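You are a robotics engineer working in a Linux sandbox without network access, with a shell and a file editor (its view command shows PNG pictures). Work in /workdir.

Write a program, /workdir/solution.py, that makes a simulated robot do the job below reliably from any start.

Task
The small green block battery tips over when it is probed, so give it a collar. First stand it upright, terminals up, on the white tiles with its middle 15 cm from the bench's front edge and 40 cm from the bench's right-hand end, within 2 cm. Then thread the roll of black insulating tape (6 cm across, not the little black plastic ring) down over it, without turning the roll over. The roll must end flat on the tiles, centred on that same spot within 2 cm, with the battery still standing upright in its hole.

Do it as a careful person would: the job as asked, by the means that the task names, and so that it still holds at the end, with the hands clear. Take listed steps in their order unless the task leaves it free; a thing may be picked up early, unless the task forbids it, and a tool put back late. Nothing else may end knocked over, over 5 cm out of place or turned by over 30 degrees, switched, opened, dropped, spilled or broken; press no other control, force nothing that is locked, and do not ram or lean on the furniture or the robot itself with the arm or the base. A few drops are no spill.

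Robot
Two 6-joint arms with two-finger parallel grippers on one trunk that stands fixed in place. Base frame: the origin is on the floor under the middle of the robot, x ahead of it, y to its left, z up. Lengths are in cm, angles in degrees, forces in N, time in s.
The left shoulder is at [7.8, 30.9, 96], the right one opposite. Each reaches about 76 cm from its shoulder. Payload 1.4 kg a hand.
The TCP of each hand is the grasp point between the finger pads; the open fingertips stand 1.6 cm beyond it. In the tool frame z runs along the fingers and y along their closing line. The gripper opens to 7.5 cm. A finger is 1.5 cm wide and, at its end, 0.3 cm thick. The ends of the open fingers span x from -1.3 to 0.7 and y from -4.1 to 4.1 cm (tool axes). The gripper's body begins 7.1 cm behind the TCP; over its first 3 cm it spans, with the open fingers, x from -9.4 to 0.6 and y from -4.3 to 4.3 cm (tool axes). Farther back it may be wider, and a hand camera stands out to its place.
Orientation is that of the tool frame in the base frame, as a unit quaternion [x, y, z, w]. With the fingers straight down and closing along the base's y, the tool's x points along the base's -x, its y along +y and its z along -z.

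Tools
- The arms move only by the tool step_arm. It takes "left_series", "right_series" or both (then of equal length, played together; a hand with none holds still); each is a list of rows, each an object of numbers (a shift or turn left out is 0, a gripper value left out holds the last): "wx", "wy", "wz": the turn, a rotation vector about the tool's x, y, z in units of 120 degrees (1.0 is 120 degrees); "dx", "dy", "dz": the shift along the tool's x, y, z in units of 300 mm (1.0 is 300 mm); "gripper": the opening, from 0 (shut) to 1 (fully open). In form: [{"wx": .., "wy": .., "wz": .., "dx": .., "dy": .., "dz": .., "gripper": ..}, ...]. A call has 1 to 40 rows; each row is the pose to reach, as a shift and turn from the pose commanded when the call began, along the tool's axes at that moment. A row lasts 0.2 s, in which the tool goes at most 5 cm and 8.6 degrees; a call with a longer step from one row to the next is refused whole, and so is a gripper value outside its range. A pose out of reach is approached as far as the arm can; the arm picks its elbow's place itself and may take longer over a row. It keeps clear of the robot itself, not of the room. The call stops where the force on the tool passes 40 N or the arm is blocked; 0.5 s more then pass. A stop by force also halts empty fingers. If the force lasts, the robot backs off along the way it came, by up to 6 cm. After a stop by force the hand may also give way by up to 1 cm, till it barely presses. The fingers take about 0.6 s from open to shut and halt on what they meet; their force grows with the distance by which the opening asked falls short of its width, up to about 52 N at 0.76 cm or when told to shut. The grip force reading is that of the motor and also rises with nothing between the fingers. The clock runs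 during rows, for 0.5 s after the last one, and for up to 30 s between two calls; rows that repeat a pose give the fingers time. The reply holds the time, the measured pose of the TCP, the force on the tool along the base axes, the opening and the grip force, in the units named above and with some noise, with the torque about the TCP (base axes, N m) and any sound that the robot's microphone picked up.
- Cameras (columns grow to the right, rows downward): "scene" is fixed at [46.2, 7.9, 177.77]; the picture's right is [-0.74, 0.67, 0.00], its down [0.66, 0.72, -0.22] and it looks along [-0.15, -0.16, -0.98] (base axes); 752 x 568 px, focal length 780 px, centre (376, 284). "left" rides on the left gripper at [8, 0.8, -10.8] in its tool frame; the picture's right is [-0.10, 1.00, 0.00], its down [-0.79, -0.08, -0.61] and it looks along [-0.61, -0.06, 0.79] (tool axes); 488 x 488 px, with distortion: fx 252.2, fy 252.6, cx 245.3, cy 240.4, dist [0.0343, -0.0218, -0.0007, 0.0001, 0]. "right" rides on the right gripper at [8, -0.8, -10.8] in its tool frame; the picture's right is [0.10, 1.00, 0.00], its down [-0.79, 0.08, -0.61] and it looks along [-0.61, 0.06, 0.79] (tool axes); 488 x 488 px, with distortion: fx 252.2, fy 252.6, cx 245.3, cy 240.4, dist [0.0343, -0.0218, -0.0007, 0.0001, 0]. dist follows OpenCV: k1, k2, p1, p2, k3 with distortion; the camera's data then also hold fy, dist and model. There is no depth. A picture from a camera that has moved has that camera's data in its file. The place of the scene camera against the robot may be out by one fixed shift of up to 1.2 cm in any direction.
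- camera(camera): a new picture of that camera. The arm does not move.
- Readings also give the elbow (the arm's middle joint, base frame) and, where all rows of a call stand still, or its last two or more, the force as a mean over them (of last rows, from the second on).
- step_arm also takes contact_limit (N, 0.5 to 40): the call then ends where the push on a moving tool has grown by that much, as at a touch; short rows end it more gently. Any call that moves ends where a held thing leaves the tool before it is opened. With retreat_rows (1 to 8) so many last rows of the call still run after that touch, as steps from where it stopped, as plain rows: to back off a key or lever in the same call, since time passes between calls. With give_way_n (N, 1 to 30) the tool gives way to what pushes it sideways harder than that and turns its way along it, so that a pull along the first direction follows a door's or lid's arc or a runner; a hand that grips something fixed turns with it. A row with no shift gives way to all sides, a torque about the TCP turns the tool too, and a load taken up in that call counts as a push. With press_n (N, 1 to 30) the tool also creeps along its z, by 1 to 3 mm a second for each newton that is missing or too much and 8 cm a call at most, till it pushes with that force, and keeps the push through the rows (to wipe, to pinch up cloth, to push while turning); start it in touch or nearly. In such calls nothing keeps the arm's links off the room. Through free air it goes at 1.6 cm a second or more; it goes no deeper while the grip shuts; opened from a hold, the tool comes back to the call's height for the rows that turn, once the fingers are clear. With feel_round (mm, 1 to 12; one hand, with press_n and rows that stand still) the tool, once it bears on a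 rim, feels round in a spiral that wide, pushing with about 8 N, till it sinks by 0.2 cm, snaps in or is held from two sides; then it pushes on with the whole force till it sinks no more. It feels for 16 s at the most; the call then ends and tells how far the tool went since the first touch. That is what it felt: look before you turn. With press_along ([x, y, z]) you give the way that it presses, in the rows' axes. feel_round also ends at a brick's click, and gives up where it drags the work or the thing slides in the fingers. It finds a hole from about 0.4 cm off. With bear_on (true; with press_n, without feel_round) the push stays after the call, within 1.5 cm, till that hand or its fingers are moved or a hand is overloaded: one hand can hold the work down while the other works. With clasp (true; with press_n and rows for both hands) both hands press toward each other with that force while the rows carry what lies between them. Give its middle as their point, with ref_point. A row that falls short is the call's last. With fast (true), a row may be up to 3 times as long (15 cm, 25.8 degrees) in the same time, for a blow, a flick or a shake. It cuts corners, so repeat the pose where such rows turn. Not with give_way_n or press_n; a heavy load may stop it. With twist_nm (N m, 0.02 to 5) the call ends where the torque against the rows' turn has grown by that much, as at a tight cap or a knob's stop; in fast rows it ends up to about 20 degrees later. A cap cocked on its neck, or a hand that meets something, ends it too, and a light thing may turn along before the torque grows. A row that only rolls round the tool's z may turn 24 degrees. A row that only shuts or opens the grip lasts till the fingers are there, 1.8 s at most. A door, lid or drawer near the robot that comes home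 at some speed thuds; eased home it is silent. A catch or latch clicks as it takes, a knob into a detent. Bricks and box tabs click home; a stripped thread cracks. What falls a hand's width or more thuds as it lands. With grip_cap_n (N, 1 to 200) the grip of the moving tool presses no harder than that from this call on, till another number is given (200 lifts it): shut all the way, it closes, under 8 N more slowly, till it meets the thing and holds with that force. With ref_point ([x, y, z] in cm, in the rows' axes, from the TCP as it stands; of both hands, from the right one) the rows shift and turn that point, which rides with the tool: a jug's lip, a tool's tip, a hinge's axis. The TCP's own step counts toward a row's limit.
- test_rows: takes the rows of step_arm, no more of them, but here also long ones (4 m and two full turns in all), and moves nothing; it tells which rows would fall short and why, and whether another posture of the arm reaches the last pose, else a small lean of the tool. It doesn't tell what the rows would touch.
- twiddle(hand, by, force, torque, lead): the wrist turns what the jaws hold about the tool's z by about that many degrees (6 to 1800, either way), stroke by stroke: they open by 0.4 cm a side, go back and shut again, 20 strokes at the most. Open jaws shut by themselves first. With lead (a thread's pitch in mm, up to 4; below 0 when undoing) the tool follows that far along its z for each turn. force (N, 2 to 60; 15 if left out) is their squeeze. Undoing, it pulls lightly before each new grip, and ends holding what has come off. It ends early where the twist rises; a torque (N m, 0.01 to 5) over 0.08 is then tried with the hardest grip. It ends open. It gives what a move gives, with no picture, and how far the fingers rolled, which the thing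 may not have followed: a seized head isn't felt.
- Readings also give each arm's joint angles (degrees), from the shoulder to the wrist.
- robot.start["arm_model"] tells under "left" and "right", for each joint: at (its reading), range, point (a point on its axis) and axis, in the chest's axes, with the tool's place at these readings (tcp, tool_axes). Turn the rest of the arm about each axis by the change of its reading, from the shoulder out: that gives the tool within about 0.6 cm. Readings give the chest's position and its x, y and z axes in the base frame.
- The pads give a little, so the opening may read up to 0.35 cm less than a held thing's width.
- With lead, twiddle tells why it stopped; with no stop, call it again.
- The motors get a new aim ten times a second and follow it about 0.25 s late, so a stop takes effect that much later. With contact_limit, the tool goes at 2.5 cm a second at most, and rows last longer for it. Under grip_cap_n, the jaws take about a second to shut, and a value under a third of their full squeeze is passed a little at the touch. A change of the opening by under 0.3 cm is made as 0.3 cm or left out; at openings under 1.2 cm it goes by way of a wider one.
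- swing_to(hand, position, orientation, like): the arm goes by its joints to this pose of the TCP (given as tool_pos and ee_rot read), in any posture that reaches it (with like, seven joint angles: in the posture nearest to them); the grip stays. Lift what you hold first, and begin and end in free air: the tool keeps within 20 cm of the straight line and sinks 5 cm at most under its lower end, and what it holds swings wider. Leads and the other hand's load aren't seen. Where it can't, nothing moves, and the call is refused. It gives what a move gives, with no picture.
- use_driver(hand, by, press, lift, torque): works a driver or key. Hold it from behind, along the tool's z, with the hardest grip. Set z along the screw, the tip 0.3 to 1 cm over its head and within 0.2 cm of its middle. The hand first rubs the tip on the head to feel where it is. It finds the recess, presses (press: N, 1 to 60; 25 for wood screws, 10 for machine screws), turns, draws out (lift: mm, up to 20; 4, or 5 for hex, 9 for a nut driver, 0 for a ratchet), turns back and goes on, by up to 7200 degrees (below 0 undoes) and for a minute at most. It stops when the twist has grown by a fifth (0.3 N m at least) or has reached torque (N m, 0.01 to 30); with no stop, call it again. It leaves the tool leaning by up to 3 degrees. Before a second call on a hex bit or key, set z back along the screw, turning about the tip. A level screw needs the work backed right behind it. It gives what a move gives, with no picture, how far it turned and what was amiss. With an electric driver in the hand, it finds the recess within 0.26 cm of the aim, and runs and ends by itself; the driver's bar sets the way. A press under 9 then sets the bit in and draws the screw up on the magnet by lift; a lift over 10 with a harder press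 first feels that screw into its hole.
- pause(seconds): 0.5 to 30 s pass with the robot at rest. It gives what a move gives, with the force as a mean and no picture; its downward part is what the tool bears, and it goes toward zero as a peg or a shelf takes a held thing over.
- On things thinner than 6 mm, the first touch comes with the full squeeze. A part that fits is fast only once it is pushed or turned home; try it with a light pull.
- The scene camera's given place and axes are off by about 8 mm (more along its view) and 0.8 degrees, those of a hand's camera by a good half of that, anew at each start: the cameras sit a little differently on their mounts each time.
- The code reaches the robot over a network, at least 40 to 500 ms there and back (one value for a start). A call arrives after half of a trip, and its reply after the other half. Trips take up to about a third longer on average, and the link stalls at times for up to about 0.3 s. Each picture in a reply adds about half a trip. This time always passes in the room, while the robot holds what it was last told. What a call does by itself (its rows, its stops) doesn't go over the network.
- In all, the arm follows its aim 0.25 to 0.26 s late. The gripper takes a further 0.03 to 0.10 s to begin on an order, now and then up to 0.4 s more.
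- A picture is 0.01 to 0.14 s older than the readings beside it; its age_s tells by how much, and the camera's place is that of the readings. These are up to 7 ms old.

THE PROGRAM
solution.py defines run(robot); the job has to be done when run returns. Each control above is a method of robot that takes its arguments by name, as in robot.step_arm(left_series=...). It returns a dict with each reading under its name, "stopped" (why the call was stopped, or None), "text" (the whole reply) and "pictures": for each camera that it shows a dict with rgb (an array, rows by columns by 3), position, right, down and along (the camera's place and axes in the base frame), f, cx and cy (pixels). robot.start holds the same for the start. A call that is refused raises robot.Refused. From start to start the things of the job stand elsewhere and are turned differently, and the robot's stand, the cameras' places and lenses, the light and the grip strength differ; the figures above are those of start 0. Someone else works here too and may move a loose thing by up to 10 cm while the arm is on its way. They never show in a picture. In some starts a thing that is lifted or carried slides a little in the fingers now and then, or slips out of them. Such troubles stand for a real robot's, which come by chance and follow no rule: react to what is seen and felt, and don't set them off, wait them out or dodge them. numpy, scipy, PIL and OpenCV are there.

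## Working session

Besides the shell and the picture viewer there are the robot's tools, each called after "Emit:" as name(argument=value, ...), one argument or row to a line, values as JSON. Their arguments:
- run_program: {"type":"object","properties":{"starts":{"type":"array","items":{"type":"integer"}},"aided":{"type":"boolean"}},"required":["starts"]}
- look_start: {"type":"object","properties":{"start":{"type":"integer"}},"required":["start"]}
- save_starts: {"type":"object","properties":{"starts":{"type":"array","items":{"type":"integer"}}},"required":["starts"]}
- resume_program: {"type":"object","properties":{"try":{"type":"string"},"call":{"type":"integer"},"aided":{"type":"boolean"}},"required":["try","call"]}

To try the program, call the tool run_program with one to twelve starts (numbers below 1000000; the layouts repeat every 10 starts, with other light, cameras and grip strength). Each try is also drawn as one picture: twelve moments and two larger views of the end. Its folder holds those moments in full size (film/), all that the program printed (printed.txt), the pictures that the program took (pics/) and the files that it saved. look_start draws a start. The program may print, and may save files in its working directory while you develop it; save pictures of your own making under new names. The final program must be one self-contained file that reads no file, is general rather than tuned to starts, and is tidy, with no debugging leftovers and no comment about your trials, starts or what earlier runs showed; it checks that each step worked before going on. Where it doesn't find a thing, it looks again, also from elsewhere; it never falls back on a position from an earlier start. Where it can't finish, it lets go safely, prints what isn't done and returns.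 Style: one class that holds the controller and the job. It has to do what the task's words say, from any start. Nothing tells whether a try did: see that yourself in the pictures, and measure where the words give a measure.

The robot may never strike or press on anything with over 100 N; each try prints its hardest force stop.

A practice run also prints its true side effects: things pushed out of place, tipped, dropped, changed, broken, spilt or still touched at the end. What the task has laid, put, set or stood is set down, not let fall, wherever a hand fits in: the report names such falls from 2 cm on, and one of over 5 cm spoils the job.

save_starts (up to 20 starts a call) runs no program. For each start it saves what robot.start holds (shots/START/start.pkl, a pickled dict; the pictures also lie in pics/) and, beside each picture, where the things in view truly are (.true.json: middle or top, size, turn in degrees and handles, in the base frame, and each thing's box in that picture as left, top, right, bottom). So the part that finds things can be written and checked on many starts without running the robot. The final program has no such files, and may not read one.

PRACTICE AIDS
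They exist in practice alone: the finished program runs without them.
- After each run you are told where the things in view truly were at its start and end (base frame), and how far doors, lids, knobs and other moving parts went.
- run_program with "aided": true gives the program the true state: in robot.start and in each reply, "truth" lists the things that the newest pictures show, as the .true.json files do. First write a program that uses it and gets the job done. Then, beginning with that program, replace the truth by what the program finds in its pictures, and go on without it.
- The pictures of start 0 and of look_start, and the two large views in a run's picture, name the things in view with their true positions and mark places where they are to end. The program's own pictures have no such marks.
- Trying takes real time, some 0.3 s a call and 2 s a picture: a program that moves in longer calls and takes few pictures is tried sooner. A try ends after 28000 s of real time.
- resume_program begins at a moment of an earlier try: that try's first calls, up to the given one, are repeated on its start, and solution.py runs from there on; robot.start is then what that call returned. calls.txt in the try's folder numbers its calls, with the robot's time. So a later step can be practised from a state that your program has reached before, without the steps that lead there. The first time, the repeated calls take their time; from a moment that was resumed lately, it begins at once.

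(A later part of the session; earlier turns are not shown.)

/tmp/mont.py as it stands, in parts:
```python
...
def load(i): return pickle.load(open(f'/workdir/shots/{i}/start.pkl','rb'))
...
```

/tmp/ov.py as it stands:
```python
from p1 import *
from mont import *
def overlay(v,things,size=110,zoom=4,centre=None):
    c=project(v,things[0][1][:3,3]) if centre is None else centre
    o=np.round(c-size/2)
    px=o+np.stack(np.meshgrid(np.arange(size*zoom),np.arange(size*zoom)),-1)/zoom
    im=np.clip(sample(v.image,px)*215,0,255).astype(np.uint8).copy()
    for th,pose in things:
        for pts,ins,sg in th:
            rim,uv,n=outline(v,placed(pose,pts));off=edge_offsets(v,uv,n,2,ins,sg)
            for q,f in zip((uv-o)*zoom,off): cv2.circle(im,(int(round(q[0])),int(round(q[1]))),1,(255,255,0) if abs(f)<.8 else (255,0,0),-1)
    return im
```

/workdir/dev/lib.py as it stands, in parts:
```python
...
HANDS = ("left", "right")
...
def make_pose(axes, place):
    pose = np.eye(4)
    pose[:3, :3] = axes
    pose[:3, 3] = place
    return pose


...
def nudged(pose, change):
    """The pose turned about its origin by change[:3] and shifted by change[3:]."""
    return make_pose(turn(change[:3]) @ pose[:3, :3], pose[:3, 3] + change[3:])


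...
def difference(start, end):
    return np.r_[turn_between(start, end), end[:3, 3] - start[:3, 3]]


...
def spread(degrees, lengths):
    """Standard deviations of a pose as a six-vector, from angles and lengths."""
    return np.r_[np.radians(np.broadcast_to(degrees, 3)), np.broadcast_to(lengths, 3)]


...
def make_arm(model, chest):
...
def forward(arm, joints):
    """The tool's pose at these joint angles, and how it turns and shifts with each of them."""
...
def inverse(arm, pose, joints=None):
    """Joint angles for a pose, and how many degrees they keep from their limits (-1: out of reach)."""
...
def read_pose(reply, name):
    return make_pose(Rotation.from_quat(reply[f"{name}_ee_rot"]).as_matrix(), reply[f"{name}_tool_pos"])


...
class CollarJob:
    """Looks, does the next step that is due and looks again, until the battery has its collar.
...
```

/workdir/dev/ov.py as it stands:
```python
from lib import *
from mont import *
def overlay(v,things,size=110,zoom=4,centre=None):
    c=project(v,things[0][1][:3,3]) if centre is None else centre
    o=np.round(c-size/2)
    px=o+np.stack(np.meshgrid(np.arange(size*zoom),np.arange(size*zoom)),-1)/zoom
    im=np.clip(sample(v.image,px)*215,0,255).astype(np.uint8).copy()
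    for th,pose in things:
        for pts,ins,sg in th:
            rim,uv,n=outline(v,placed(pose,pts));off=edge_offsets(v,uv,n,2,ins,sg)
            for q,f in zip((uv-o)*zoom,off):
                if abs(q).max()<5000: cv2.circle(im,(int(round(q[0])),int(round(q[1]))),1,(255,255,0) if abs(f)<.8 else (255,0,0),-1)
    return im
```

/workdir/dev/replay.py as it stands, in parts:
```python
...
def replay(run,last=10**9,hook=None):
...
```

View /workdir/dev/m_a.png

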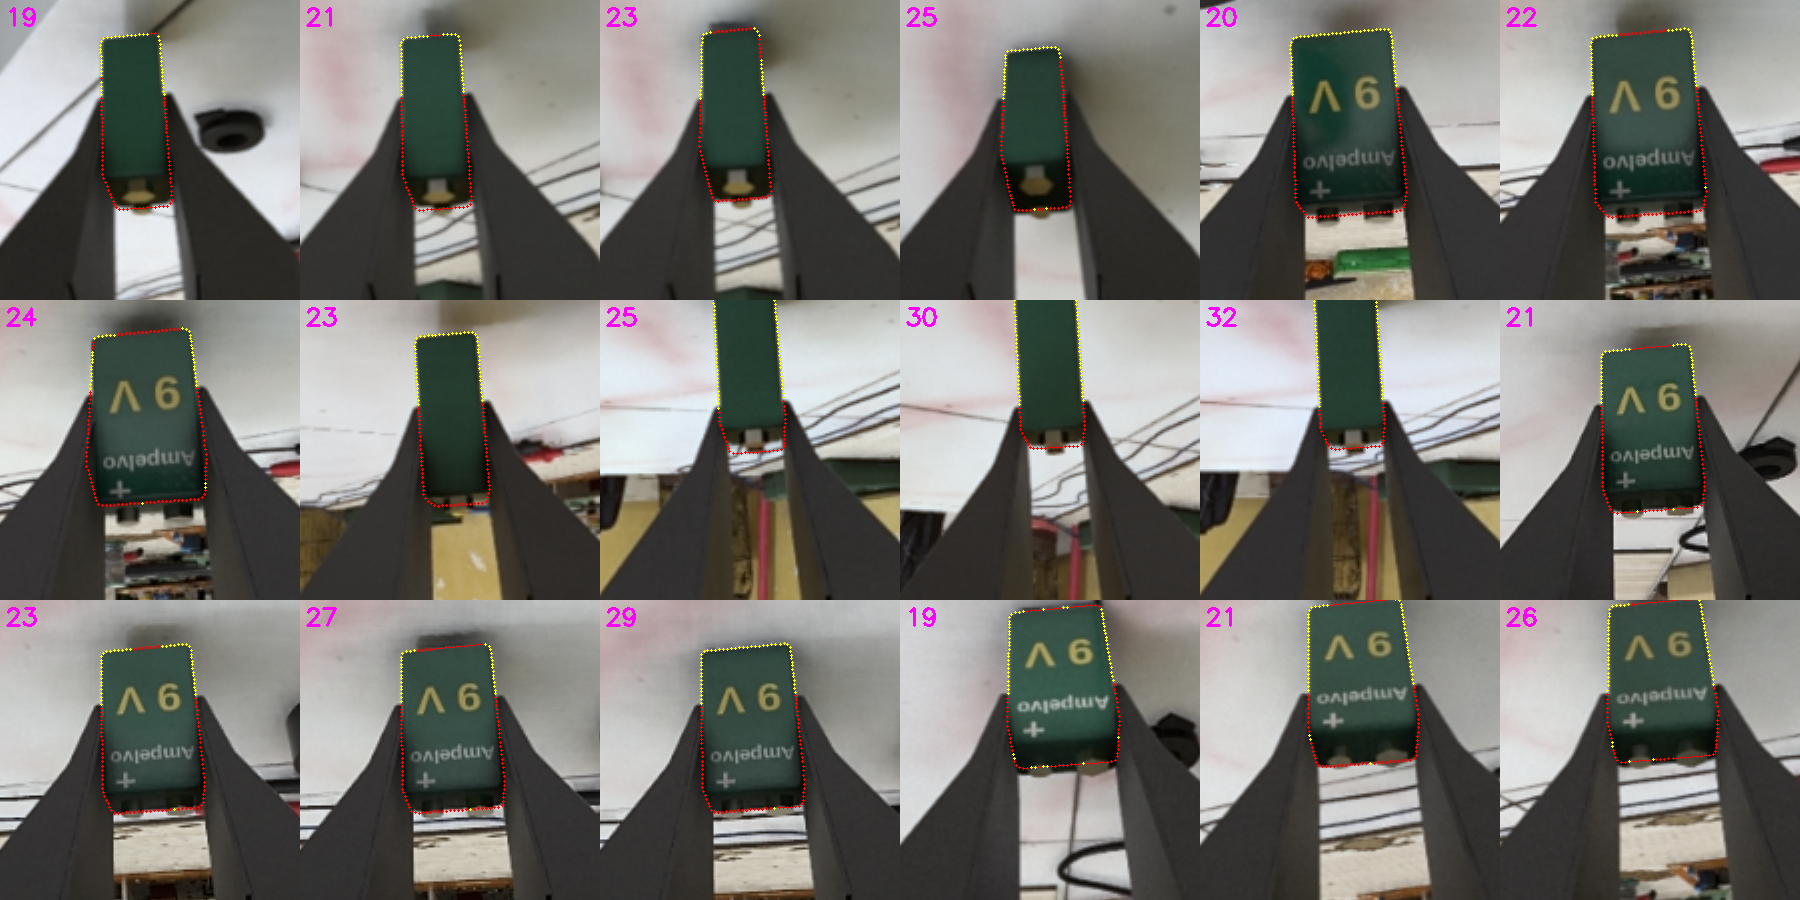

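```bash
cd /workdir/dev; cat > t16.py <<'E'
from replay import *
import lib,io,contextlib
np.set_printoptions(precision=2,suppress=True,linewidth=220,floatmode='fixed',sign=' ')
g=CollarJob.glide;out=[]
def glide(s,hand,goals,pace):
    q0=hand.joints.copy();l0=inverse(hand.arm,hand.commanded,q0)[0]-q0
    w,m=g(s,hand,goals,pace)
    l1=inverse(hand.arm,hand.commanded,hand.joints)[0]-hand.joints
    out.append((len(s.robot.log),np.degrees(hand.joints+m-q0),np.degrees(hand.joints-q0),np.degrees(l1),difference(goals[-1],hand.pose)[3:]))
    return w,m
CollarJob.glide=glide
with contextlib.redirect_stdout(io.StringIO()): replay(sys.argv[1],int(sys.argv[3]))
for o in out:
    if o[0]>=int(sys.argv[2]): print(o[0],'want',o[1][:5],'got',o[2][:5],'lag',o[3][:5],'miss',o[4])
E
python t16.py 006_start0 40 76; echo; python t16.py 007_start4 48 58
```

```text
40 want [ 18.69  39.19 -76.33  36.62   8.63] got [ 18.65  38.88 -75.44  36.23   8.56] lag [ 0.24  0.89 -1.05  0.45  0.26] miss [-0.12 -0.10 -0.17]
42 want [ 0.38 -0.55  1.38 -1.84 -0.16] got [ 0.35 -0.11  0.63 -1.11 -0.12] lag [ 0.24 -1.44  0.99 -1.11 -0.14] miss [-0.02 -0.07 -0.09]
43 want [ 0.04 -0.44  0.74 -0.73 -0.04] got [ 0.09 -0.37  0.80 -0.91  0.04] lag [ 0.18 -1.34  0.53 -0.55 -0.21] miss [ 0.02  0.04 -0.08]
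44 want [-0.05 -0.07 -0.06  0.18 -0.09] got [-0.16 -0.46  0.48  0.08 -0.11] lag [-0.08 -0.92 -0.69  0.15 -0.15] miss [-0.04 -0.16  0.07]
45 want [ 0.11  0.38 -0.53  0.10  0.03] got [ 0.22  0.20 -0.24  0.12 -0.06] lag [ 0.10  0.77 -0.77  0.09 -0.07] miss [-0.16  0.06  0.01]
47 want [-0.22  0.19 -0.31 -0.12 -0.03] got [-0.29  0.48 -0.99 -0.28 -0.16] lag [-0.04  0.41  0.03 -0.47  0.01] miss [ 0.26  0.13  0.13]
48 want [ 0.07 -0.29  0.68  0.15  0.12] got [ 0.20 -0.45  1.70  0.34  0.21] lag [ 0.03 -0.91 -0.47 -0.08  0.11] miss [-0.44 -0.19 -0.45]
49 want [-0.12  0.17 -1.03 -0.19 -0.08] got [-0.13  0.35 -1.14 -0.42 -0.17] lag [-0.06  0.34 -0.19 -0.30 -0.07] miss [ 0.08  0.08 -0.08]
50 want [ 0.01 -0.19  0.12  0.23  0.09] got [ 0.01 -0.03 -0.22  0.80  0.19] lag [-0.06 -1.14  0.54 -0.58  0.05] miss [-0.09 -0.08 -0.04]
52 want [-0.22 -0.29  0.51 -0.84 -0.21] got [-0.12 -0.63  1.29 -1.20 -0.15] lag [-0.16 -0.73 -0.36 -0.03 -0.16] miss [-0.13 -0.01 -0.07]
53 want [-0.10  0.34 -0.77  0.36 -0.06] got [-0.07  0.26 -0.43  0.07 -0.13] lag [-0.15  0.49 -0.56 -0.07 -0.07] miss [-0.05  0.05 -0.08]
54 want [-0.03  0.08 -0.34  0.29  0.07] got [-0.06  0.14 -0.52  0.35  0.19] lag [-0.13  0.41 -0.26 -0.24 -0.03] miss [ 0.07 -0.02  0.04]
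55 want [ 0.03 -0.06  0.18 -0.06 -0.12] got [-0.03 -0.08  0.52 -0.27 -0.19] lag [-0.07 -0.84 -0.28  0.04 -0.03] miss [-0.03 -0.05 -0.15]
57 want [-0.10  0.06 -0.46  0.26 -0.08] got [-0.10 -0.03 -0.36  0.24 -0.05] lag [-0.14  0.52 -0.42 -0.20 -0.08] miss [-0.01 -0.02  0.04]
59 want [-0.10  0.06  1.53 -1.54 -0.03] got [-0.04  0.11  1.37 -1.29 -0.03] lag [-0.21  0.44  0.03 -0.30 -0.14] miss [-0.07  0.03  0.02]
60 want [-0.07 -0.04  0.16 -0.25 -0.00] got [-0.10 -0.05  0.03 -0.19 -0.20] lag [-0.15 -0.84  0.09 -0.26  0.06] miss [ 0.01  0.04  0.07]
61 want [ 0.03  0.01  0.13 -0.06  0.20] got [ 0.02 -0.01  0.06 -0.05  0.01] lag [-0.13 -0.83  0.10 -0.24  0.21] miss [ 0.00  0.05  0.05]
63 want [-0.00  0.12  2.16 -2.47  0.18] got [-0.15  0.12  1.87 -2.21 -0.10] lag [-0.04  0.47  0.36 -0.49  0.41] miss [ 0.06 -0.05  0.13]
64 want [ 0.15  0.01  0.28 -0.25  0.28] got [ 0.13  0.13 -0.06  0.08  0.11] lag [ 0.09  0.35  0.58 -0.72  0.46] miss [-0.02  0.02  0.04]
66 want [ 0.03  0.31  2.64 -3.05  0.14] got [ 0.03  0.40  2.76 -3.16  0.01] lag [ 0.07  0.38  0.33 -0.48  0.53] miss [-0.04  0.01 -0.14]
67 want [-0.00 -0.09 -0.12  0.11  0.13] got [ 0.08 -0.15 -0.37  0.26  0.41] lag [-0.01 -0.79 -0.14 -0.35  0.20] miss [ 0.05  0.04  0.18]
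68 want [-0.08  0.06  0.26 -0.16 -0.28] got [-0.14  0.07  1.20 -1.07 -0.24] lag [-0.11  0.40 -0.55  0.38 -0.12] miss [-0.02 -0.09 -0.43]
69 want [ 0.06 -0.01 -0.95  0.91 -0.04] got [ 0.12  0.19 -1.13  1.00 -0.14] lag [ 0.02  0.20 -0.06 -0.37  0.00] miss [-0.04  0.08 -0.10]
71 want [-0.07  0.41  1.91 -2.29 -0.13] got [-0.09  0.07  1.97 -2.15  0.02] lag [-0.11  0.75 -0.02 -0.32 -0.19] miss [ 0.04 -0.07  0.28]
72 want [ 0.02  0.34 -0.05 -0.14 -0.15] got [-0.06  0.63 -0.45  0.40 -0.16] lag [-0.02  0.32  0.27 -0.80 -0.12] miss [-0.04 -0.12 -0.12]
73 want [ 0.09 -0.28  0.39 -0.54  0.01] got [ 0.06 -0.29  0.55 -0.93 -0.15] lag [ 0.08 -0.80 -0.15 -0.19  0.05] miss [ 0.07  0.06 -0.02]
74 want [ 0.03  0.01 -0.15  0.40  0.16] got [ 0.07  0.04  0.17 -0.03  0.21] lag [ 0.03 -0.83 -0.21  0.09  0.26] miss [-0.00  0.03 -0.15]
76 want [-0.12  0.59  1.17 -1.55 -0.28] got [-0.20  0.30  1.11 -1.57 -0.42] lag [-0.03  0.73 -0.02 -0.33  0.02] miss [ 0.12  0.02  0.31]

50 want [ -0.09   0.88  14.33 -15.28  -0.51] got [ -0.01   1.06  13.80 -14.69  -0.43] lag [-0.28  0.45  1.16 -1.07 -0.33] miss [-0.06  0.04  0.05]
52 want [-0.12  1.37  3.89 -5.37 -0.05] got [-0.09  1.37  3.55 -5.01 -0.01] lag [-0.29  0.53  1.28 -1.19 -0.33] miss [ 0.01  0.03  0.14]
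54 want [-0.08  0.23 -0.07 -0.10 -0.04] got [-0.09  0.20 -0.12 -0.98 -0.17] lag [-0.25  0.56 -0.46 -0.17 -0.20] miss [ 0.33  0.20  0.17]
55 want [ 0.02  0.03  0.04  0.88  0.12] got [-0.04  0.06  0.42  1.20  0.28] lag [-0.20  0.53  0.76  0.08  0.13] miss [-0.24 -0.25 -0.28]
56 want [ 0.06 -0.03 -0.38 -0.32 -0.16] got [ 0.16  0.20 -0.61 -1.16 -0.31] lag [ 0.09  0.30 -0.24  0.14 -0.10] miss [ 0.29  0.31  0.03]
57 want [-0.11 -0.22  0.23  0.84  0.14] got [-0.11 -0.47  1.32  0.00  0.20] lag [-0.26 -0.76 -0.17  1.04  0.14] miss [-0.13 -0.09 -0.27]
59 want [ 0.00 -0.92 -1.54  2.46  0.00] got [-0.05 -0.68 -0.94  2.48 -0.03] lag [-0.10 -1.09 -0.93  0.53  0.22] miss [-0.29 -0.22 -0.55]
```

```bash
cd /workdir/dev; cat > t17.py <<'E'
from replay import *
np.set_printoptions(precision=2,suppress=True,linewidth=220,floatmode='fixed',sign=' ')
def table(run):
    L=pickle.load(open(f'/workdir/runs/{run}/log.pkl','rb'));st=L[0][2];out=[]
    arms={h:make_arm(st['arm_model'][h],st['chest position']) for h in HANDS};cmd={h:read_pose(st,h) for h in HANDS};last={}
    for i,(n,k,r) in enumerate(L):
        if n not in('step_arm','swing_to') or 'refused' in r: continue
        h=k.get('hand') or ('left' if 'left_series' in k else 'right')
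        if n=='swing_to': cmd[h]=make_pose(Rotation.from_quat(k['orientation']).as_matrix(),k['position'])
        else:
            x=k[h+'_series'][-1];c=np.array([x.get(c,0) for c in ('wx','wy','wz','dx','dy','dz')])*spread(120,30);cmd[h]=cmd[h]@nudged(np.eye(4),c)
        if r['stopped']: cmd[h]=read_pose(r,h)
        q=np.radians(r[h+'_joint angles'])[arms[h].moving];qc=inverse(arms[h],cmd[h],q)[0];res=difference(forward(arms[h],q)[0],read_pose(r,h))
        if h in last: out.append((i,np.degrees(qc-last[h][1]),np.degrees(q-last[h][0]),np.degrees(qc-q),np.r_[np.degrees(res[:3]),res[3:]],np.degrees(q)))
        last[h]=q,qc
    return out
if __name__=='__main__':
  for o in table(sys.argv[1]):
    if int(sys.argv[2])<=o[0]<=int(sys.argv[3]): print(o[0],'dcmd',o[1][:5],'got',o[2][:5],'lag',o[3][:5],'fk',o[4][3:])
E
python t17.py 006_start0 39 76; echo; python t17.py 007_start4 48 58
```

```text
39 dcmd [ 19.04  40.55 -75.87  36.49   8.71] got [ 18.80  39.00 -75.50  36.30   8.60] lag [ 0.20  0.80 -0.96  0.37  0.28] fk [ 0.03 -0.03  0.04]
41 dcmd [ 0.43 -2.36  2.46 -2.44 -0.49] got [ 0.40 -0.10  0.50 -1.00 -0.10] lag [ 0.23 -1.45  1.01 -1.07 -0.11] fk [-0.01 -0.03 -0.01]
42 dcmd [ 0.04 -0.26  0.34 -0.34 -0.03] got [ 0.10 -0.20  0.40 -0.60  0.00] lag [ 0.16 -1.52  0.95 -0.81 -0.14] fk [-0.01 -0.05 -0.03]
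43 dcmd [-0.42 -0.05 -0.74  0.78 -0.05] got [-0.20 -0.60  0.70  0.00 -0.10] lag [-0.05 -0.96 -0.49 -0.02 -0.09] fk [-0.01  0.01 -0.05]
44 dcmd [ 0.40  1.90 -0.32  0.06  0.03] got [ 0.30  0.20 -0.10  0.00  0.00] lag [ 0.05  0.73 -0.71  0.04 -0.07] fk [ 0.03 -0.04  0.01]
46 dcmd [-0.39  0.26 -0.50 -0.54 -0.03] got [-0.30  0.50 -1.10 -0.10  0.00] lag [-0.04  0.49 -0.11 -0.40 -0.10] fk [-0.00  0.03 -0.01]
47 dcmd [ 0.27 -1.77  1.20  0.73  0.31] got [ 0.20 -0.30  1.40  0.60  0.00] lag [ 0.02 -0.98 -0.31 -0.27  0.22] fk [ 0.03 -0.02 -0.00]
48 dcmd [-0.22  1.60 -0.86 -0.64 -0.35] got [-0.10  0.30 -1.00 -0.60 -0.10] lag [-0.10  0.33 -0.17 -0.31 -0.04] fk [ 0.03 -0.05  0.00]
49 dcmd [ 0.01 -1.50  0.51  0.53  0.30] got [-0.10 -0.10 -0.20  0.70  0.20] lag [ 0.01 -1.08  0.55 -0.48  0.07] fk [-0.08  0.04 -0.07]
51 dcmd [-0.18 -0.15  0.20 -0.46 -0.31] got [ 0.00 -0.40  0.90 -0.70 -0.10] lag [-0.17 -0.83 -0.16 -0.25 -0.14] fk [ 0.02  0.00  0.01]
52 dcmd [-0.06  1.48 -0.63  0.03 -0.04] got [-0.10  0.20 -0.40  0.00 -0.10] lag [-0.13  0.45 -0.39 -0.21 -0.08] fk [-0.02  0.02 -0.04]
53 dcmd [-0.03  0.05 -0.20  0.17  0.23] got [-0.10  0.00 -0.10  0.10  0.20] lag [-0.06  0.50 -0.49 -0.14 -0.05] fk [-0.01  0.09  0.03]
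54 dcmd [ 0.03 -1.33  0.50  0.01 -0.19] got [ 0.00  0.00  0.40 -0.30 -0.20] lag [-0.03 -0.83 -0.40  0.17 -0.04] fk [-0.03  0.03  0.03]
56 dcmd [-0.09  1.31 -0.37 -0.06 -0.03] got [ 0.00  0.00 -0.40  0.30  0.00] lag [-0.12  0.48 -0.37 -0.18 -0.07] fk [-0.02 -0.00  0.00]
58 dcmd [-0.03  0.13  1.63 -1.21 -0.03] got [ 0.10  0.20  1.10 -1.00  0.10] lag [-0.25  0.41  0.16 -0.39 -0.20] fk [ 0.01 -0.04 -0.03]
59 dcmd [-0.04 -1.34  0.10 -0.15 -0.00] got [-0.20 -0.10  0.10 -0.30 -0.30] lag [-0.09 -0.83  0.16 -0.24  0.10] fk [-0.05  0.01 -0.06]
60 dcmd [ 0.03  0.01  0.08 -0.03  0.16] got [ 0.10  0.00  0.00  0.00  0.10] lag [-0.16 -0.82  0.23 -0.28  0.16] fk [-0.02 -0.04 -0.08]
62 dcmd [-0.00  1.50  1.98 -2.28  0.19] got [-0.10  0.30  1.70 -1.90  0.00] lag [-0.06  0.38  0.51 -0.66  0.35] fk [ 0.02  0.00  0.02]
63 dcmd [ 0.27  0.01  0.17 -0.15  0.17] got [ 0.10  0.00  0.10 -0.10  0.00] lag [ 0.10  0.38  0.58 -0.71  0.51] fk [-0.00 -0.01 -0.03]
65 dcmd [ 0.03  0.41  2.49 -2.78  0.06] got [ 0.00  0.50  2.60 -2.90  0.00] lag [ 0.13  0.29  0.48 -0.59  0.57] fk [-0.03  0.04  0.02]
66 dcmd [-0.00 -1.31 -0.85  0.39  0.08] got [ 0.10 -0.10 -0.40  0.30  0.40] lag [ 0.03 -0.92  0.03 -0.50  0.25] fk [-0.01  0.03  0.05]
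67 dcmd [-0.23  1.25  0.79 -0.34 -0.55] got [-0.10  0.00  1.30 -1.20 -0.20] lag [-0.10  0.33 -0.48  0.36 -0.10] fk [-0.01 -0.01  0.02]
68 dcmd [ 0.25 -0.01 -0.63  0.24 -0.02] got [ 0.10  0.00 -0.90  0.80 -0.10] lag [ 0.05  0.32 -0.21 -0.20 -0.03] fk [-0.04  0.01 -0.05]
70 dcmd [-0.17  0.66  1.99 -2.07 -0.07] got [ 0.00  0.20  1.80 -2.00  0.10] lag [-0.12  0.78 -0.03 -0.27 -0.20] fk [-0.01 -0.03 -0.03]
71 dcmd [ 0.02  0.20 -0.16 -0.09 -0.09] got [-0.10  0.50 -0.20  0.20 -0.20] lag [ 0.00  0.48  0.01 -0.55 -0.09] fk [-0.02  0.01 -0.04]
72 dcmd [ 0.16 -1.41  0.13 -0.32  0.01] got [ 0.10 -0.10  0.20 -0.60 -0.10] lag [ 0.06 -0.83 -0.06 -0.27  0.02] fk [ 0.00 -0.01 -0.01]
73 dcmd [ 0.03  0.01  0.10  0.25  0.42] got [ 0.10 -0.10  0.40 -0.20  0.20] lag [-0.02 -0.72 -0.36  0.17  0.24] fk [ 0.03 -0.03 -0.03]
75 dcmd [-0.18  1.83  1.33 -1.93 -0.62] got [-0.20  0.50  0.80 -1.20 -0.30] lag [ 0.00  0.60  0.17 -0.55 -0.07] fk [-0.01  0.06  0.04]

48 dcmd [-0.00 -0.01  0.01 -0.01 -0.00] got [ 0.00  0.50 -0.90  0.20  0.10] lag [-0.18  0.44 -0.00 -0.22 -0.32] fk [ 0.01 -0.01  0.02]
49 dcmd [ -0.13   1.04  15.00 -15.59  -0.43] got [  0.00   1.00  13.90 -14.70  -0.40] lag [-0.31  0.48  1.09 -1.10 -0.35] fk [ 0.04  0.00  0.02]
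51 dcmd [-0.05  1.28  3.93 -5.24 -0.00] got [ 0.00  1.10  3.90 -5.20  0.00] lag [-0.35  0.66  1.12 -1.14 -0.35] fk [ 0.06 -0.04 -0.04]
53 dcmd [-0.01  0.04 -1.59 -0.08 -0.01] got [-0.10  0.20 -0.10 -1.00 -0.20] lag [-0.27  0.49 -0.37 -0.22 -0.17] fk [ 0.00 -0.02  0.01]
54 dcmd [ 0.02  0.04  1.63  1.45  0.61] got [ 0.00 -0.10  0.60  1.00  0.30] lag [-0.25  0.63  0.67  0.23  0.14] fk [-0.01 -0.06 -0.06]
55 dcmd [ 0.46 -0.03 -1.61 -1.10 -0.53] got [ 0.10  0.20 -0.60 -1.10 -0.40] lag [ 0.11  0.40 -0.34  0.23  0.01] fk [ 0.00 -0.02 -0.05]
56 dcmd [-0.46 -1.52  1.38  0.91  0.44] got [-0.10 -0.40  1.30  0.00  0.20] lag [-0.26 -0.72 -0.26  1.14  0.25] fk [ 0.02 -0.03  0.01]
57 dcmd [-0.00  0.00 -0.00  0.00 -0.00] got [-0.10  0.00  0.00  0.30  0.00] lag [-0.16 -0.72 -0.26  0.84  0.25] fk [ 0.03 -0.00  0.04]
58 dcmd [ 0.00 -1.08 -1.65  2.19  0.00] got [ 0.00 -0.80 -0.80  2.40  0.00] lag [-0.16 -1.00 -1.11  0.63  0.25] fk [ 0.06 -0.04  0.00]
```

```bash
cd /workdir/dev && ls && wc -l p1.py p1b.py p1c.py p2.py && cat p1.py
```

```text
V.pkl
build.sh
calls.py
dbg.py
ex1.py
ex2.py
kin.py
lib.py
lines.py
m_a.png
m_b.png
m_c.png
mont.py
ov.py
p1.py
p1b.py
p1c.py
p2.py
rec.py
reg.py
replay.py
t1.py
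t10.py
t11.py
t12.py
t13.py
t14.py
t15.py
t16.py
t17.py
t2.py
t3.py
t4.py
t5.py
t6.py
t7.py
t8.py
t9.py
vis.py
z.png
  406 p1.py
  126 p1b.py
   98 p1c.py
  625 p2.py
 1255 total
"""Stand the block battery on its spot on the bench and lower the roll of tape over it.

The arms' own readings are some degrees off, so every picture is first matched to
the joints between the bench's tiles. That gives the true place of the camera, and
of the hand that carries it. Battery and roll are then measured by fitting their
outlines, on the bench and in the hand. Lengths are in cm, poses are 4 x 4 matrices.
"""
import itertools
from types import SimpleNamespace

import cv2
import numpy as np
from scipy.spatial.transform import Rotation

SPOT_FROM_FRONT = 15.0
SPOT_FROM_END = 40.0
TILE = 23.2

BATTERY_HALF = np.array([1.325, 0.87, 2.27])    # the green body; z points to the terminals
BATTERY_ROUNDING = 0.18
TERMINAL_HEIGHT = 0.3
ROLL_RADIUS = 3.11
ROLL_HALF_HEIGHT = 0.95
CORE_RADIUS = 2.03
HOLE_RADIUS = 1.75

HANDS = ("left", "right")
FULL_OPENING = 7.5
FINGERTIPS = np.array([[0.6, -3.95, 1.6], [0.6, 3.95, 1.6]])    # as the hand's camera sees them
FINGER_END = np.array([[0.7, 0, 1.6], [-0.8, 0, 1.6], [-1.3, 0, 0.6]])
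PAD = np.array([0.0, 0.0, 0.9])
GRIP_FORCE = 30.0
CARRY_HEIGHT = 1.4
HOVER_HEIGHT = 9.5    # of the fingertips
UP = np.array([0.0, 0.0, 1.0])

# By how many degrees each joint trails its command through friction, going up and going down.
JOINT_LAG = np.array([[0.2, 0.75, 0.5, 0.4, 0.25, 0.25], [-0.2, -1.0, -0.5, -0.4, -0.25, -0.25]])

# Which hand looks at which place in front of the robot, in the order in which they are tried.
LOOKOUTS = [("left", (47, 22)), ("right", (40, -34)), ("right", (47, -10)), ("left", (42, 2)),
            ("right", (33, -48)), ("right", (56, -22)), ("left", (56, 14)), ("left", (40, 44))]


# ---------------------------------------------------------------- geometry

def turn(vector):
    return cv2.Rodrigues(np.asarray(vector, float))[0]


def turn_between(start, end):
    """Rotation vector, in base axes, that takes one pose's axes to another's."""
    return Rotation.from_matrix(end[:3, :3] @ start[:3, :3].T).as_rotvec()


def make_pose(axes, place):
    pose = np.eye(4)
    pose[:3, :3] = axes
    pose[:3, 3] = place
    return pose


def square_up(columns):
    return Rotation.from_matrix(np.array(columns, float).T).as_matrix()


def shifted(pose, shift):
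    return make_pose(pose[:3, :3], pose[:3, 3] + shift)


def nudged(pose, change):
    """The pose turned about its origin by change[:3] and shifted by change[3:]."""
    return make_pose(turn(change[:3]) @ pose[:3, :3], pose[:3, 3] + change[3:])


def pivoted(pose, pivot, change):
    """The pose turned about a pivot by change[:3] and shifted by change[3:]."""
    return shifted(make_pose(turn(change[:3]), change[3:]) @ shifted(pose, -pivot), pivot)


def difference(start, end):
    return np.r_[turn_between(start, end), end[:3, 3] - start[:3, 3]]


def in_steps(start, goals, length, degrees):
    """Poses along straight lines through the goals, no farther apart than this."""
    poses = []
    for goal in goals:
        change = difference(start, goal)
        count = 1 + int(max(np.linalg.norm(change[3:]) / length, np.degrees(np.linalg.norm(change[:3])) / degrees))
        poses += [nudged(start, change * step / count) for step in range(1, count + 1)]
        start = goal
    return poses


def apart(one, other):
    """The level distance between two places."""
    return np.linalg.norm(one[:2] - other[:2])


def placed(pose, points):
    return points @ pose[:3, :3].T + pose[:3, 3]


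def yawed(degrees):
    return turn(UP * np.radians(degrees))


def bearing(vector):
    return np.degrees(np.arctan2(vector[1], vector[0]))


def tilt(axis):
    return np.degrees(np.arccos(np.clip(axis[2], -1, 1)))


def tool_pose(place, heading, lean):
    """Fingers closing level, pointing down and leaning towards the heading."""
    axes = yawed(heading) @ turn([0, -np.radians(lean), 0]) @ np.diag([-1.0, 1.0, -1.0])
    return make_pose(axes, place)


def spread(degrees, lengths):
    """Standard deviations of a pose as a six-vector, from angles and lengths."""
    return np.r_[np.radians(np.broadcast_to(degrees, 3)), np.broadcast_to(lengths, 3)]


def circle(radius, height, count=48):
    angles = np.linspace(0, 2 * np.pi, count, endpoint=False)
    return np.c_[radius * np.cos(angles), radius * np.sin(angles), np.full(count, height)]


def rounded_box(half, rounding):
    octant = np.array([d for d in itertools.product((0, 1, 2), repeat=3) if max(d) == 2], float)
    corner = half - rounding + rounding * octant / np.linalg.norm(octant, axis=1)[:, None]
    return np.vstack([corner * signs for signs in itertools.product((-1, 1), repeat=3)])


# ---------------------------------------------------------------- pictures

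def make_view(picture):
    """A picture with the tiles' white scaled to 1, its lens and its stated pose."""
    rgb = picture["rgb"].astype(np.float32)
    paleness = rgb.min(axis=2)
    white = np.median(rgb[paleness >= np.percentile(paleness, 80)], axis=0)
    lens = np.array([[picture["f"], 0, picture["cx"]],
                     [0, picture.get("fy", picture["f"]), picture["cy"]], [0, 0, 1]], float)
    axes = square_up([picture["right"], picture["down"], picture["along"]])
    stated = make_pose(axes, picture["position"])
    return SimpleNamespace(image=rgb / white, lens=lens, stated=stated, pose=stated,
                           dist=np.array(picture.get("dist", np.zeros(5)), float))


def seen_from(view, pose):
    return SimpleNamespace(**{**vars(view), "pose": pose})


def project(view, points):
    local = (points - view.pose[:3, 3]) @ view.pose[:3, :3]
    depth = np.maximum(local[..., 2], 1e-2)
    x, y = local[..., 0] / depth, local[..., 1] / depth
    k1, k2, p1, p2, k3 = view.dist
    r2 = np.minimum(x * x + y * y, 2.5)
    scale = 1 + r2 * (k1 + r2 * (k2 + r2 * k3))
    bent = np.stack([x * scale + 2 * p1 * x * y + p2 * (r2 + 2 * x * x),
                     y * scale + 2 * p2 * x * y + p1 * (r2 + 2 * y * y)], axis=-1)
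    return bent * view.lens.diagonal()[:2] + view.lens[:2, 2]


def sight_lines(view, pixels):
    """Directions through these pixels in the camera's axes, with depth 1."""
    flat = cv2.undistortPoints(np.array(pixels, float).reshape(-1, 1, 2), view.lens, view.dist)
    return np.c_[flat[:, 0], np.ones(len(flat))]


def on_level(camera, sights, height):
    """Where a camera's sight lines meet a level plane (very far off if they rise)."""
    rays = sights @ camera[:3, :3].T
    return camera[:3, 3] + rays * ((height - camera[2, 3]) / np.minimum(rays[:, 2:], -1e-3))


def sample(image, pixels):
    """The image at a two-dimensional array of pixels; black outside the picture."""
    pixels = np.clip(pixels, -10, 5000).astype(np.float32)
    return cv2.remap(image, pixels[..., 0], pixels[..., 1], cv2.INTER_LINEAR)


def is_green(colour):
    red, green, blue = np.moveaxis(colour, -1, 0)
    return (2 * green > red + blue + 0.06) & (green > red + 0.015) & (green > blue)


def is_tan(colour):
    red, green, blue = np.moveaxis(colour, -1, 0)
    return (red > 1.18 * blue + 0.02) & (green > 1.06 * blue) & (red > green)


def is_black(colour):
    return (colour.max(axis=-1) < 0.48) & (np.ptp(colour, axis=-1) < 0.08)


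def is_pale(colour):
    return (colour.min(axis=-1) > 0.58) & ~is_green(colour) & ~is_tan(colour)


def ridge_points(view):
    """Middles and normals of thin dark lines on a pale ground, to a fraction of a pixel."""
    red = view.image[..., 0]
    best = None
    for scale in (1.2, 2.2):
        dy, dx = np.gradient(cv2.GaussianBlur(np.log(red + 0.05), (0, 0), scale))
        dxy, dxx = np.gradient(dx)
        dyy = np.gradient(dy, axis=0)
        bend = (dxx + dyy) / 2 + np.hypot((dxx - dyy) / 2, dxy)
        angle = np.arctan2(2 * dxy, dxx - dyy) / 2
        offset = -(dx * np.cos(angle) + dy * np.sin(angle)) / np.maximum(bend, 1e-6)
        found = np.stack([bend * (scale ** 2 + 1), np.cos(angle), np.sin(angle), offset])
        best = found if best is None else np.where(found[0] > 1.15 * best[0], found, best)
    strength, nx, ny, offset = best
    rows, columns = np.nonzero((strength > 0.03) & (abs(offset) * np.maximum(abs(nx), abs(ny)) < 0.55))
    normals = np.c_[nx[rows, columns], ny[rows, columns]]
    points = np.c_[columns, rows] + offset[rows, columns][:, None] * normals
    ground = cv2.GaussianBlur(red, (0, 0), 1)
    limit = np.array(red.shape[::-1]) - 1
    sides = np.array([ground[tuple(np.clip(np.rint(points + step * normals).astype(int), 0, limit).T[::-1])]
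                      for step in (-7, 7)])
    keep = ((sides.min(axis=0) > 0.5) & (np.ptp(sides, axis=0) < 0.15 * sides.max(axis=0))
            & (points > 5).all(axis=1) & (points < limit - 5).all(axis=1))
    return points[keep], normals[keep], strength[rows, columns][keep]


def straight_lines(view):
    """The straight dark lines of a picture, longest first, each with its ends' sight lines."""
    pixels, normals, strengths = ridge_points(view)
    if len(pixels) < 30:
        return []
    focal = view.lens[0, 0]
    points = sight_lines(view, pixels)[:, :2] * focal
    free = np.ones(len(points), bool)
    tried = ~free
    lines = []
    for seed in np.random.default_rng(0).permutation(len(points)):
        if tried[seed]:
            continue
        middle, normal = points[seed], normals[seed]
        along = np.array([-normal[1], normal[0]])
        for reach, width in ((12, 1.5), (30, 1.0), (70, 0.8), (200, 0.7), (900, 0.6), (900, 0.6)):
            members = np.nonzero(free & (abs((points - middle) @ normal) < width)
                                 & (abs((points - middle) @ along) < reach) & (abs(normals @ normal) > 0.97))[0]
            if len(members) < 8:
                break
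            middle = points[members].mean(axis=0)
            normal, along = np.linalg.eigh(np.cov(points[members].T))[1].T
        tried[members] = True
        members = members[np.argsort(points[members] @ along)]
        runs = np.split(members, np.nonzero(np.diff(points[members] @ along) > 4)[0] + 1)
        runs = [run for run in runs if len(run) > 8 and np.ptp(points[run] @ along) > 14]
        length = sum(np.ptp(points[run] @ along) for run in runs)
        if length < 35:
            continue
        members = np.concatenate(runs)
        middle = points[members].mean(axis=0)
        variances, axes = np.linalg.eigh(np.cov(points[members].T))
        if variances[0] < 0.2 ** 2:
            stations = (points[members] - middle) @ axes[:, 1]
            ends = (middle + np.outer([stations.min(), stations.max()], axes[:, 1])) / focal
            lines.append(SimpleNamespace(ends=np.c_[ends, [1, 1]], length=length,
                                         strength=np.median(strengths[members])))
            free[members] = False
    return sorted(lines, key=lambda line: -line.length)


def squaring_turn(view):
    """The small turn of the camera that lays most of its lines along the room's axes."""
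    if len(view.lines) < 4:
        return np.zeros(3)
    planes = np.array([np.cross(*line.ends) for line in view.lines]) @ view.pose[:3, :3].T
    planes /= np.linalg.norm(planes, axis=1)[:, None]
    lengths = np.array([line.length for line in view.lines])
    best_score, best = -np.inf, None
    for trio in itertools.combinations(range(min(len(planes), 10)), 3):
        weights, change = np.isin(range(len(planes)), trio) * lengths, np.zeros(3)
        for step in range(5):
            turned = planes @ turn(change).T
            axes = np.eye(3)[abs(turned).argmin(axis=1)]
            misses = (turned * axes).sum(axis=1)
            if step >= 2:
                weights = lengths * np.exp(-(misses * lengths / 0.8) ** 2)
            slopes = np.cross(turned, axes) * weights[:, None]
            change -= np.linalg.solve(slopes.T @ slopes + 9 * np.eye(3), slopes.T @ (misses * weights) + 9 * change)
        score = (weights / np.sqrt(lengths)).sum() - (np.linalg.norm(change) / 0.04) ** 2
        if score > best_score:
            best_score, best = score, change
    return best


def level_lines(view, height):
    """Lines that could be joints on this level: (line, the axis across it, its ends, the near one first).

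    A joint looks the darker the wider it is in the picture; those of the floor are fainter, cables darker.
    """
    for line in view.lines:
        ends = on_level(view.pose, line.ends, height)
        ends = ends[np.argsort(np.linalg.norm(ends - view.pose[:3, 3], axis=1))]
        run = abs(ends[1] - ends[0])[:2]
        if run.min() > 0.35 * run.max() or np.linalg.norm(ends[1] - view.pose[:3, 3]) > 300:
            continue
        middle = on_level(view.pose, line.ends.mean(axis=0, keepdims=True), height)
        across, along = project(view, middle + np.eye(3)[np.argsort(run)]) - project(view, middle)
        scale = abs(np.linalg.det([across, along])) / (np.linalg.norm(along) + 1e-9)
        if min(0.02 * scale, 0.18) < line.strength < 0.06 * scale + 0.08:
            yield line, int(run.argmin()), ends


def true_mount(views, mount):
    """A hand camera's place on its tool, from the open fingertips, which stay dark in all its pictures."""
    brightest = np.max([view.image[..., 0] for view in views], axis=0)
    steps = np.arange(-36, 36, 0.25)
    equations, values = [0.1 * np.eye(3)], [0.1 * mount[:3, 3]]
    for tip, expected in zip(FINGERTIPS, project(seen_from(views[0], mount), FINGERTIPS)):
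        pixels = expected + np.stack(np.meshgrid(steps, steps), axis=-1)
        patch = sample(brightest, pixels)
        dark = patch < (np.percentile(patch, 5) + np.percentile(patch, 70)) / 2
        _, labels, stats, _ = cv2.connectedComponentsWithStats(
            cv2.morphologyEx(dark.astype(np.uint8), cv2.MORPH_OPEN, np.ones((9, 9), np.uint8)))
        if len(stats) < 2:
            return None
        finger = 1 + stats[1:, cv2.CC_STAT_AREA].argmax()
        rows = slice(stats[finger, cv2.CC_STAT_TOP], stats[finger, cv2.CC_STAT_TOP] + 8)
        ray = mount[:3, :3] @ sight_lines(views[0], pixels[rows][labels[rows] == finger].mean(axis=0))[0]
        equations.append(np.eye(3) - np.outer(ray, ray) / (ray @ ray))
        values.append(equations[-1] @ tip)
    place, misfit = np.linalg.lstsq(np.vstack(equations), np.concatenate(values), rcond=None)[:2]
    return make_pose(mount[:3, :3], place) if misfit[0] < 0.17 ** 2 else None


# ---------------------------------------------------------------- fitting outlines

# A thing is a list of convex parts: their points, the colour inside the outline,
# and the sign of the step in brightness on the way out.
BATTERY = [(rounded_box(BATTERY_HALF, BATTERY_ROUNDING), is_green, 1)]
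ROLL = [(np.vstack([circle(ROLL_RADIUS, -ROLL_HALF_HEIGHT), circle(ROLL_RADIUS, ROLL_HALF_HEIGHT)]), is_black, 1),
        (circle(CORE_RADIUS, ROLL_HALF_HEIGHT), is_tan, -1)]


def outline(view, points):
    """Points along a convex part's outline, their pixels and the outward normals there."""
    pixels = project(view, points)
    hull = cv2.convexHull(pixels.astype(np.float32), returnPoints=False).ravel()
    following = np.roll(hull, -1)
    sides = pixels[following] - pixels[hull]
    lengths = np.linalg.norm(sides, axis=1) + 1e-9
    walked = np.cumsum(lengths)
    stations = np.linspace(0, walked[-1], int(np.clip(walked[-1] / 2, 24, 200)), endpoint=False)
    side = np.searchsorted(walked, stations, side="right")
    left_over = ((walked[side] - stations) / lengths[side])[:, None]
    rim = left_over * points[hull[side]] + (1 - left_over) * points[following[side]]
    return rim, project(view, rim), sides[side] @ [[0, -1], [1, 0]] / lengths[side][:, None]


def edge_offsets(view, pixels, normals, reach, is_inside, sign):
    """How far along each normal the part's edge lies in the picture (NaN if none is seen)."""
    steps = np.arange(-reach - 2, reach + 2.1, 0.5)
    colours = sample(view.image, pixels[:, None] + steps[:, None] * normals[:, None])
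    inner, outer = colours[:, :-8], colours[:, 8:]
    slope = sign * (colours[:, 5:-3, 0] ** 2 - colours[:, 3:-5, 0] ** 2)    # squared: light, not grey levels
    if sign > 0:
        fitting = is_inside(inner) & (outer[..., 0] > inner[..., 0] + 0.15) & ~is_inside(outer)
    else:
        fitting = is_inside(colours[:, 2:-6]) & is_black(outer) & (slope > 0.02)
    before, peak, after = slope[:, :-2], slope[:, 1:-1], slope[:, 2:]
    steps = steps[5:-5]
    merit = np.where(fitting[:, 1:-1] & (peak >= before) & (peak > after), peak / (1 + (steps / reach) ** 2), 0)
    best = np.arange(len(merit)), merit.argmax(axis=1)
    bend = np.maximum(2 * peak[best] - before[best] - after[best], 1e-6)
    return np.where(merit[best] > 0, steps[best[1]] + 0.25 * (after[best] - before[best]) / bend, np.nan)


def fit(thing, views, guess, doubt, reaches=(10, 6, 4, 3, 2, 2)):
    """Move a thing's pose from the guess, known to within the doubt, onto its edges in the views.

    The result tells which share of the outline lies on edges (support) and which
    share has bare tiles just inside it or the battery's green just outside (conflict).
    """
    pose = guess
    stiffness = np.diag(doubt ** -2.0)
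    for reach in reaches:
        normal_matrix, pull = stiffness.copy(), stiffness @ -difference(guess, pose)
        on_edge, wrong = [], []
        for view, (points, is_inside, sign) in itertools.product(views, thing):
            rim, pixels, normals = outline(view, placed(pose, points))
            offsets = edge_offsets(view, pixels, normals, reach, is_inside, sign)
            on_edge.append(abs(offsets) < 0.8)
            if sign > 0:
                inner, outer = sample(view.image, pixels + np.multiply.outer([-2.5, 2.5], normals))
                wrong.append(is_pale(inner) | is_green(outer) & (outer[:, 0] < 0.5) & (is_inside is is_green))
            by_shift = np.stack([((project(view, rim + 0.01 * axis) - pixels) * normals).sum(axis=1) / 0.01
                                 for axis in np.eye(3)], axis=1)
            slopes = np.c_[np.cross(rim - pose[:3, 3], by_shift), by_shift]
            weights = np.nan_to_num(1 / (1 + (offsets / (0.25 * reach)) ** 2))
            normal_matrix += slopes.T @ (slopes * weights[:, None])
            pull += slopes.T @ (weights * np.nan_to_num(offsets))
        pose = nudged(pose, np.linalg.solve(normal_matrix, pull))
    support, conflict = np.concatenate(on_edge).mean(), np.concatenate(wrong).mean()
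    return SimpleNamespace(pose=pose, support=support, conflict=conflict, merit=support - 2 * conflict,
                           doubt=np.sqrt(np.linalg.inv(normal_matrix).diagonal()))
```

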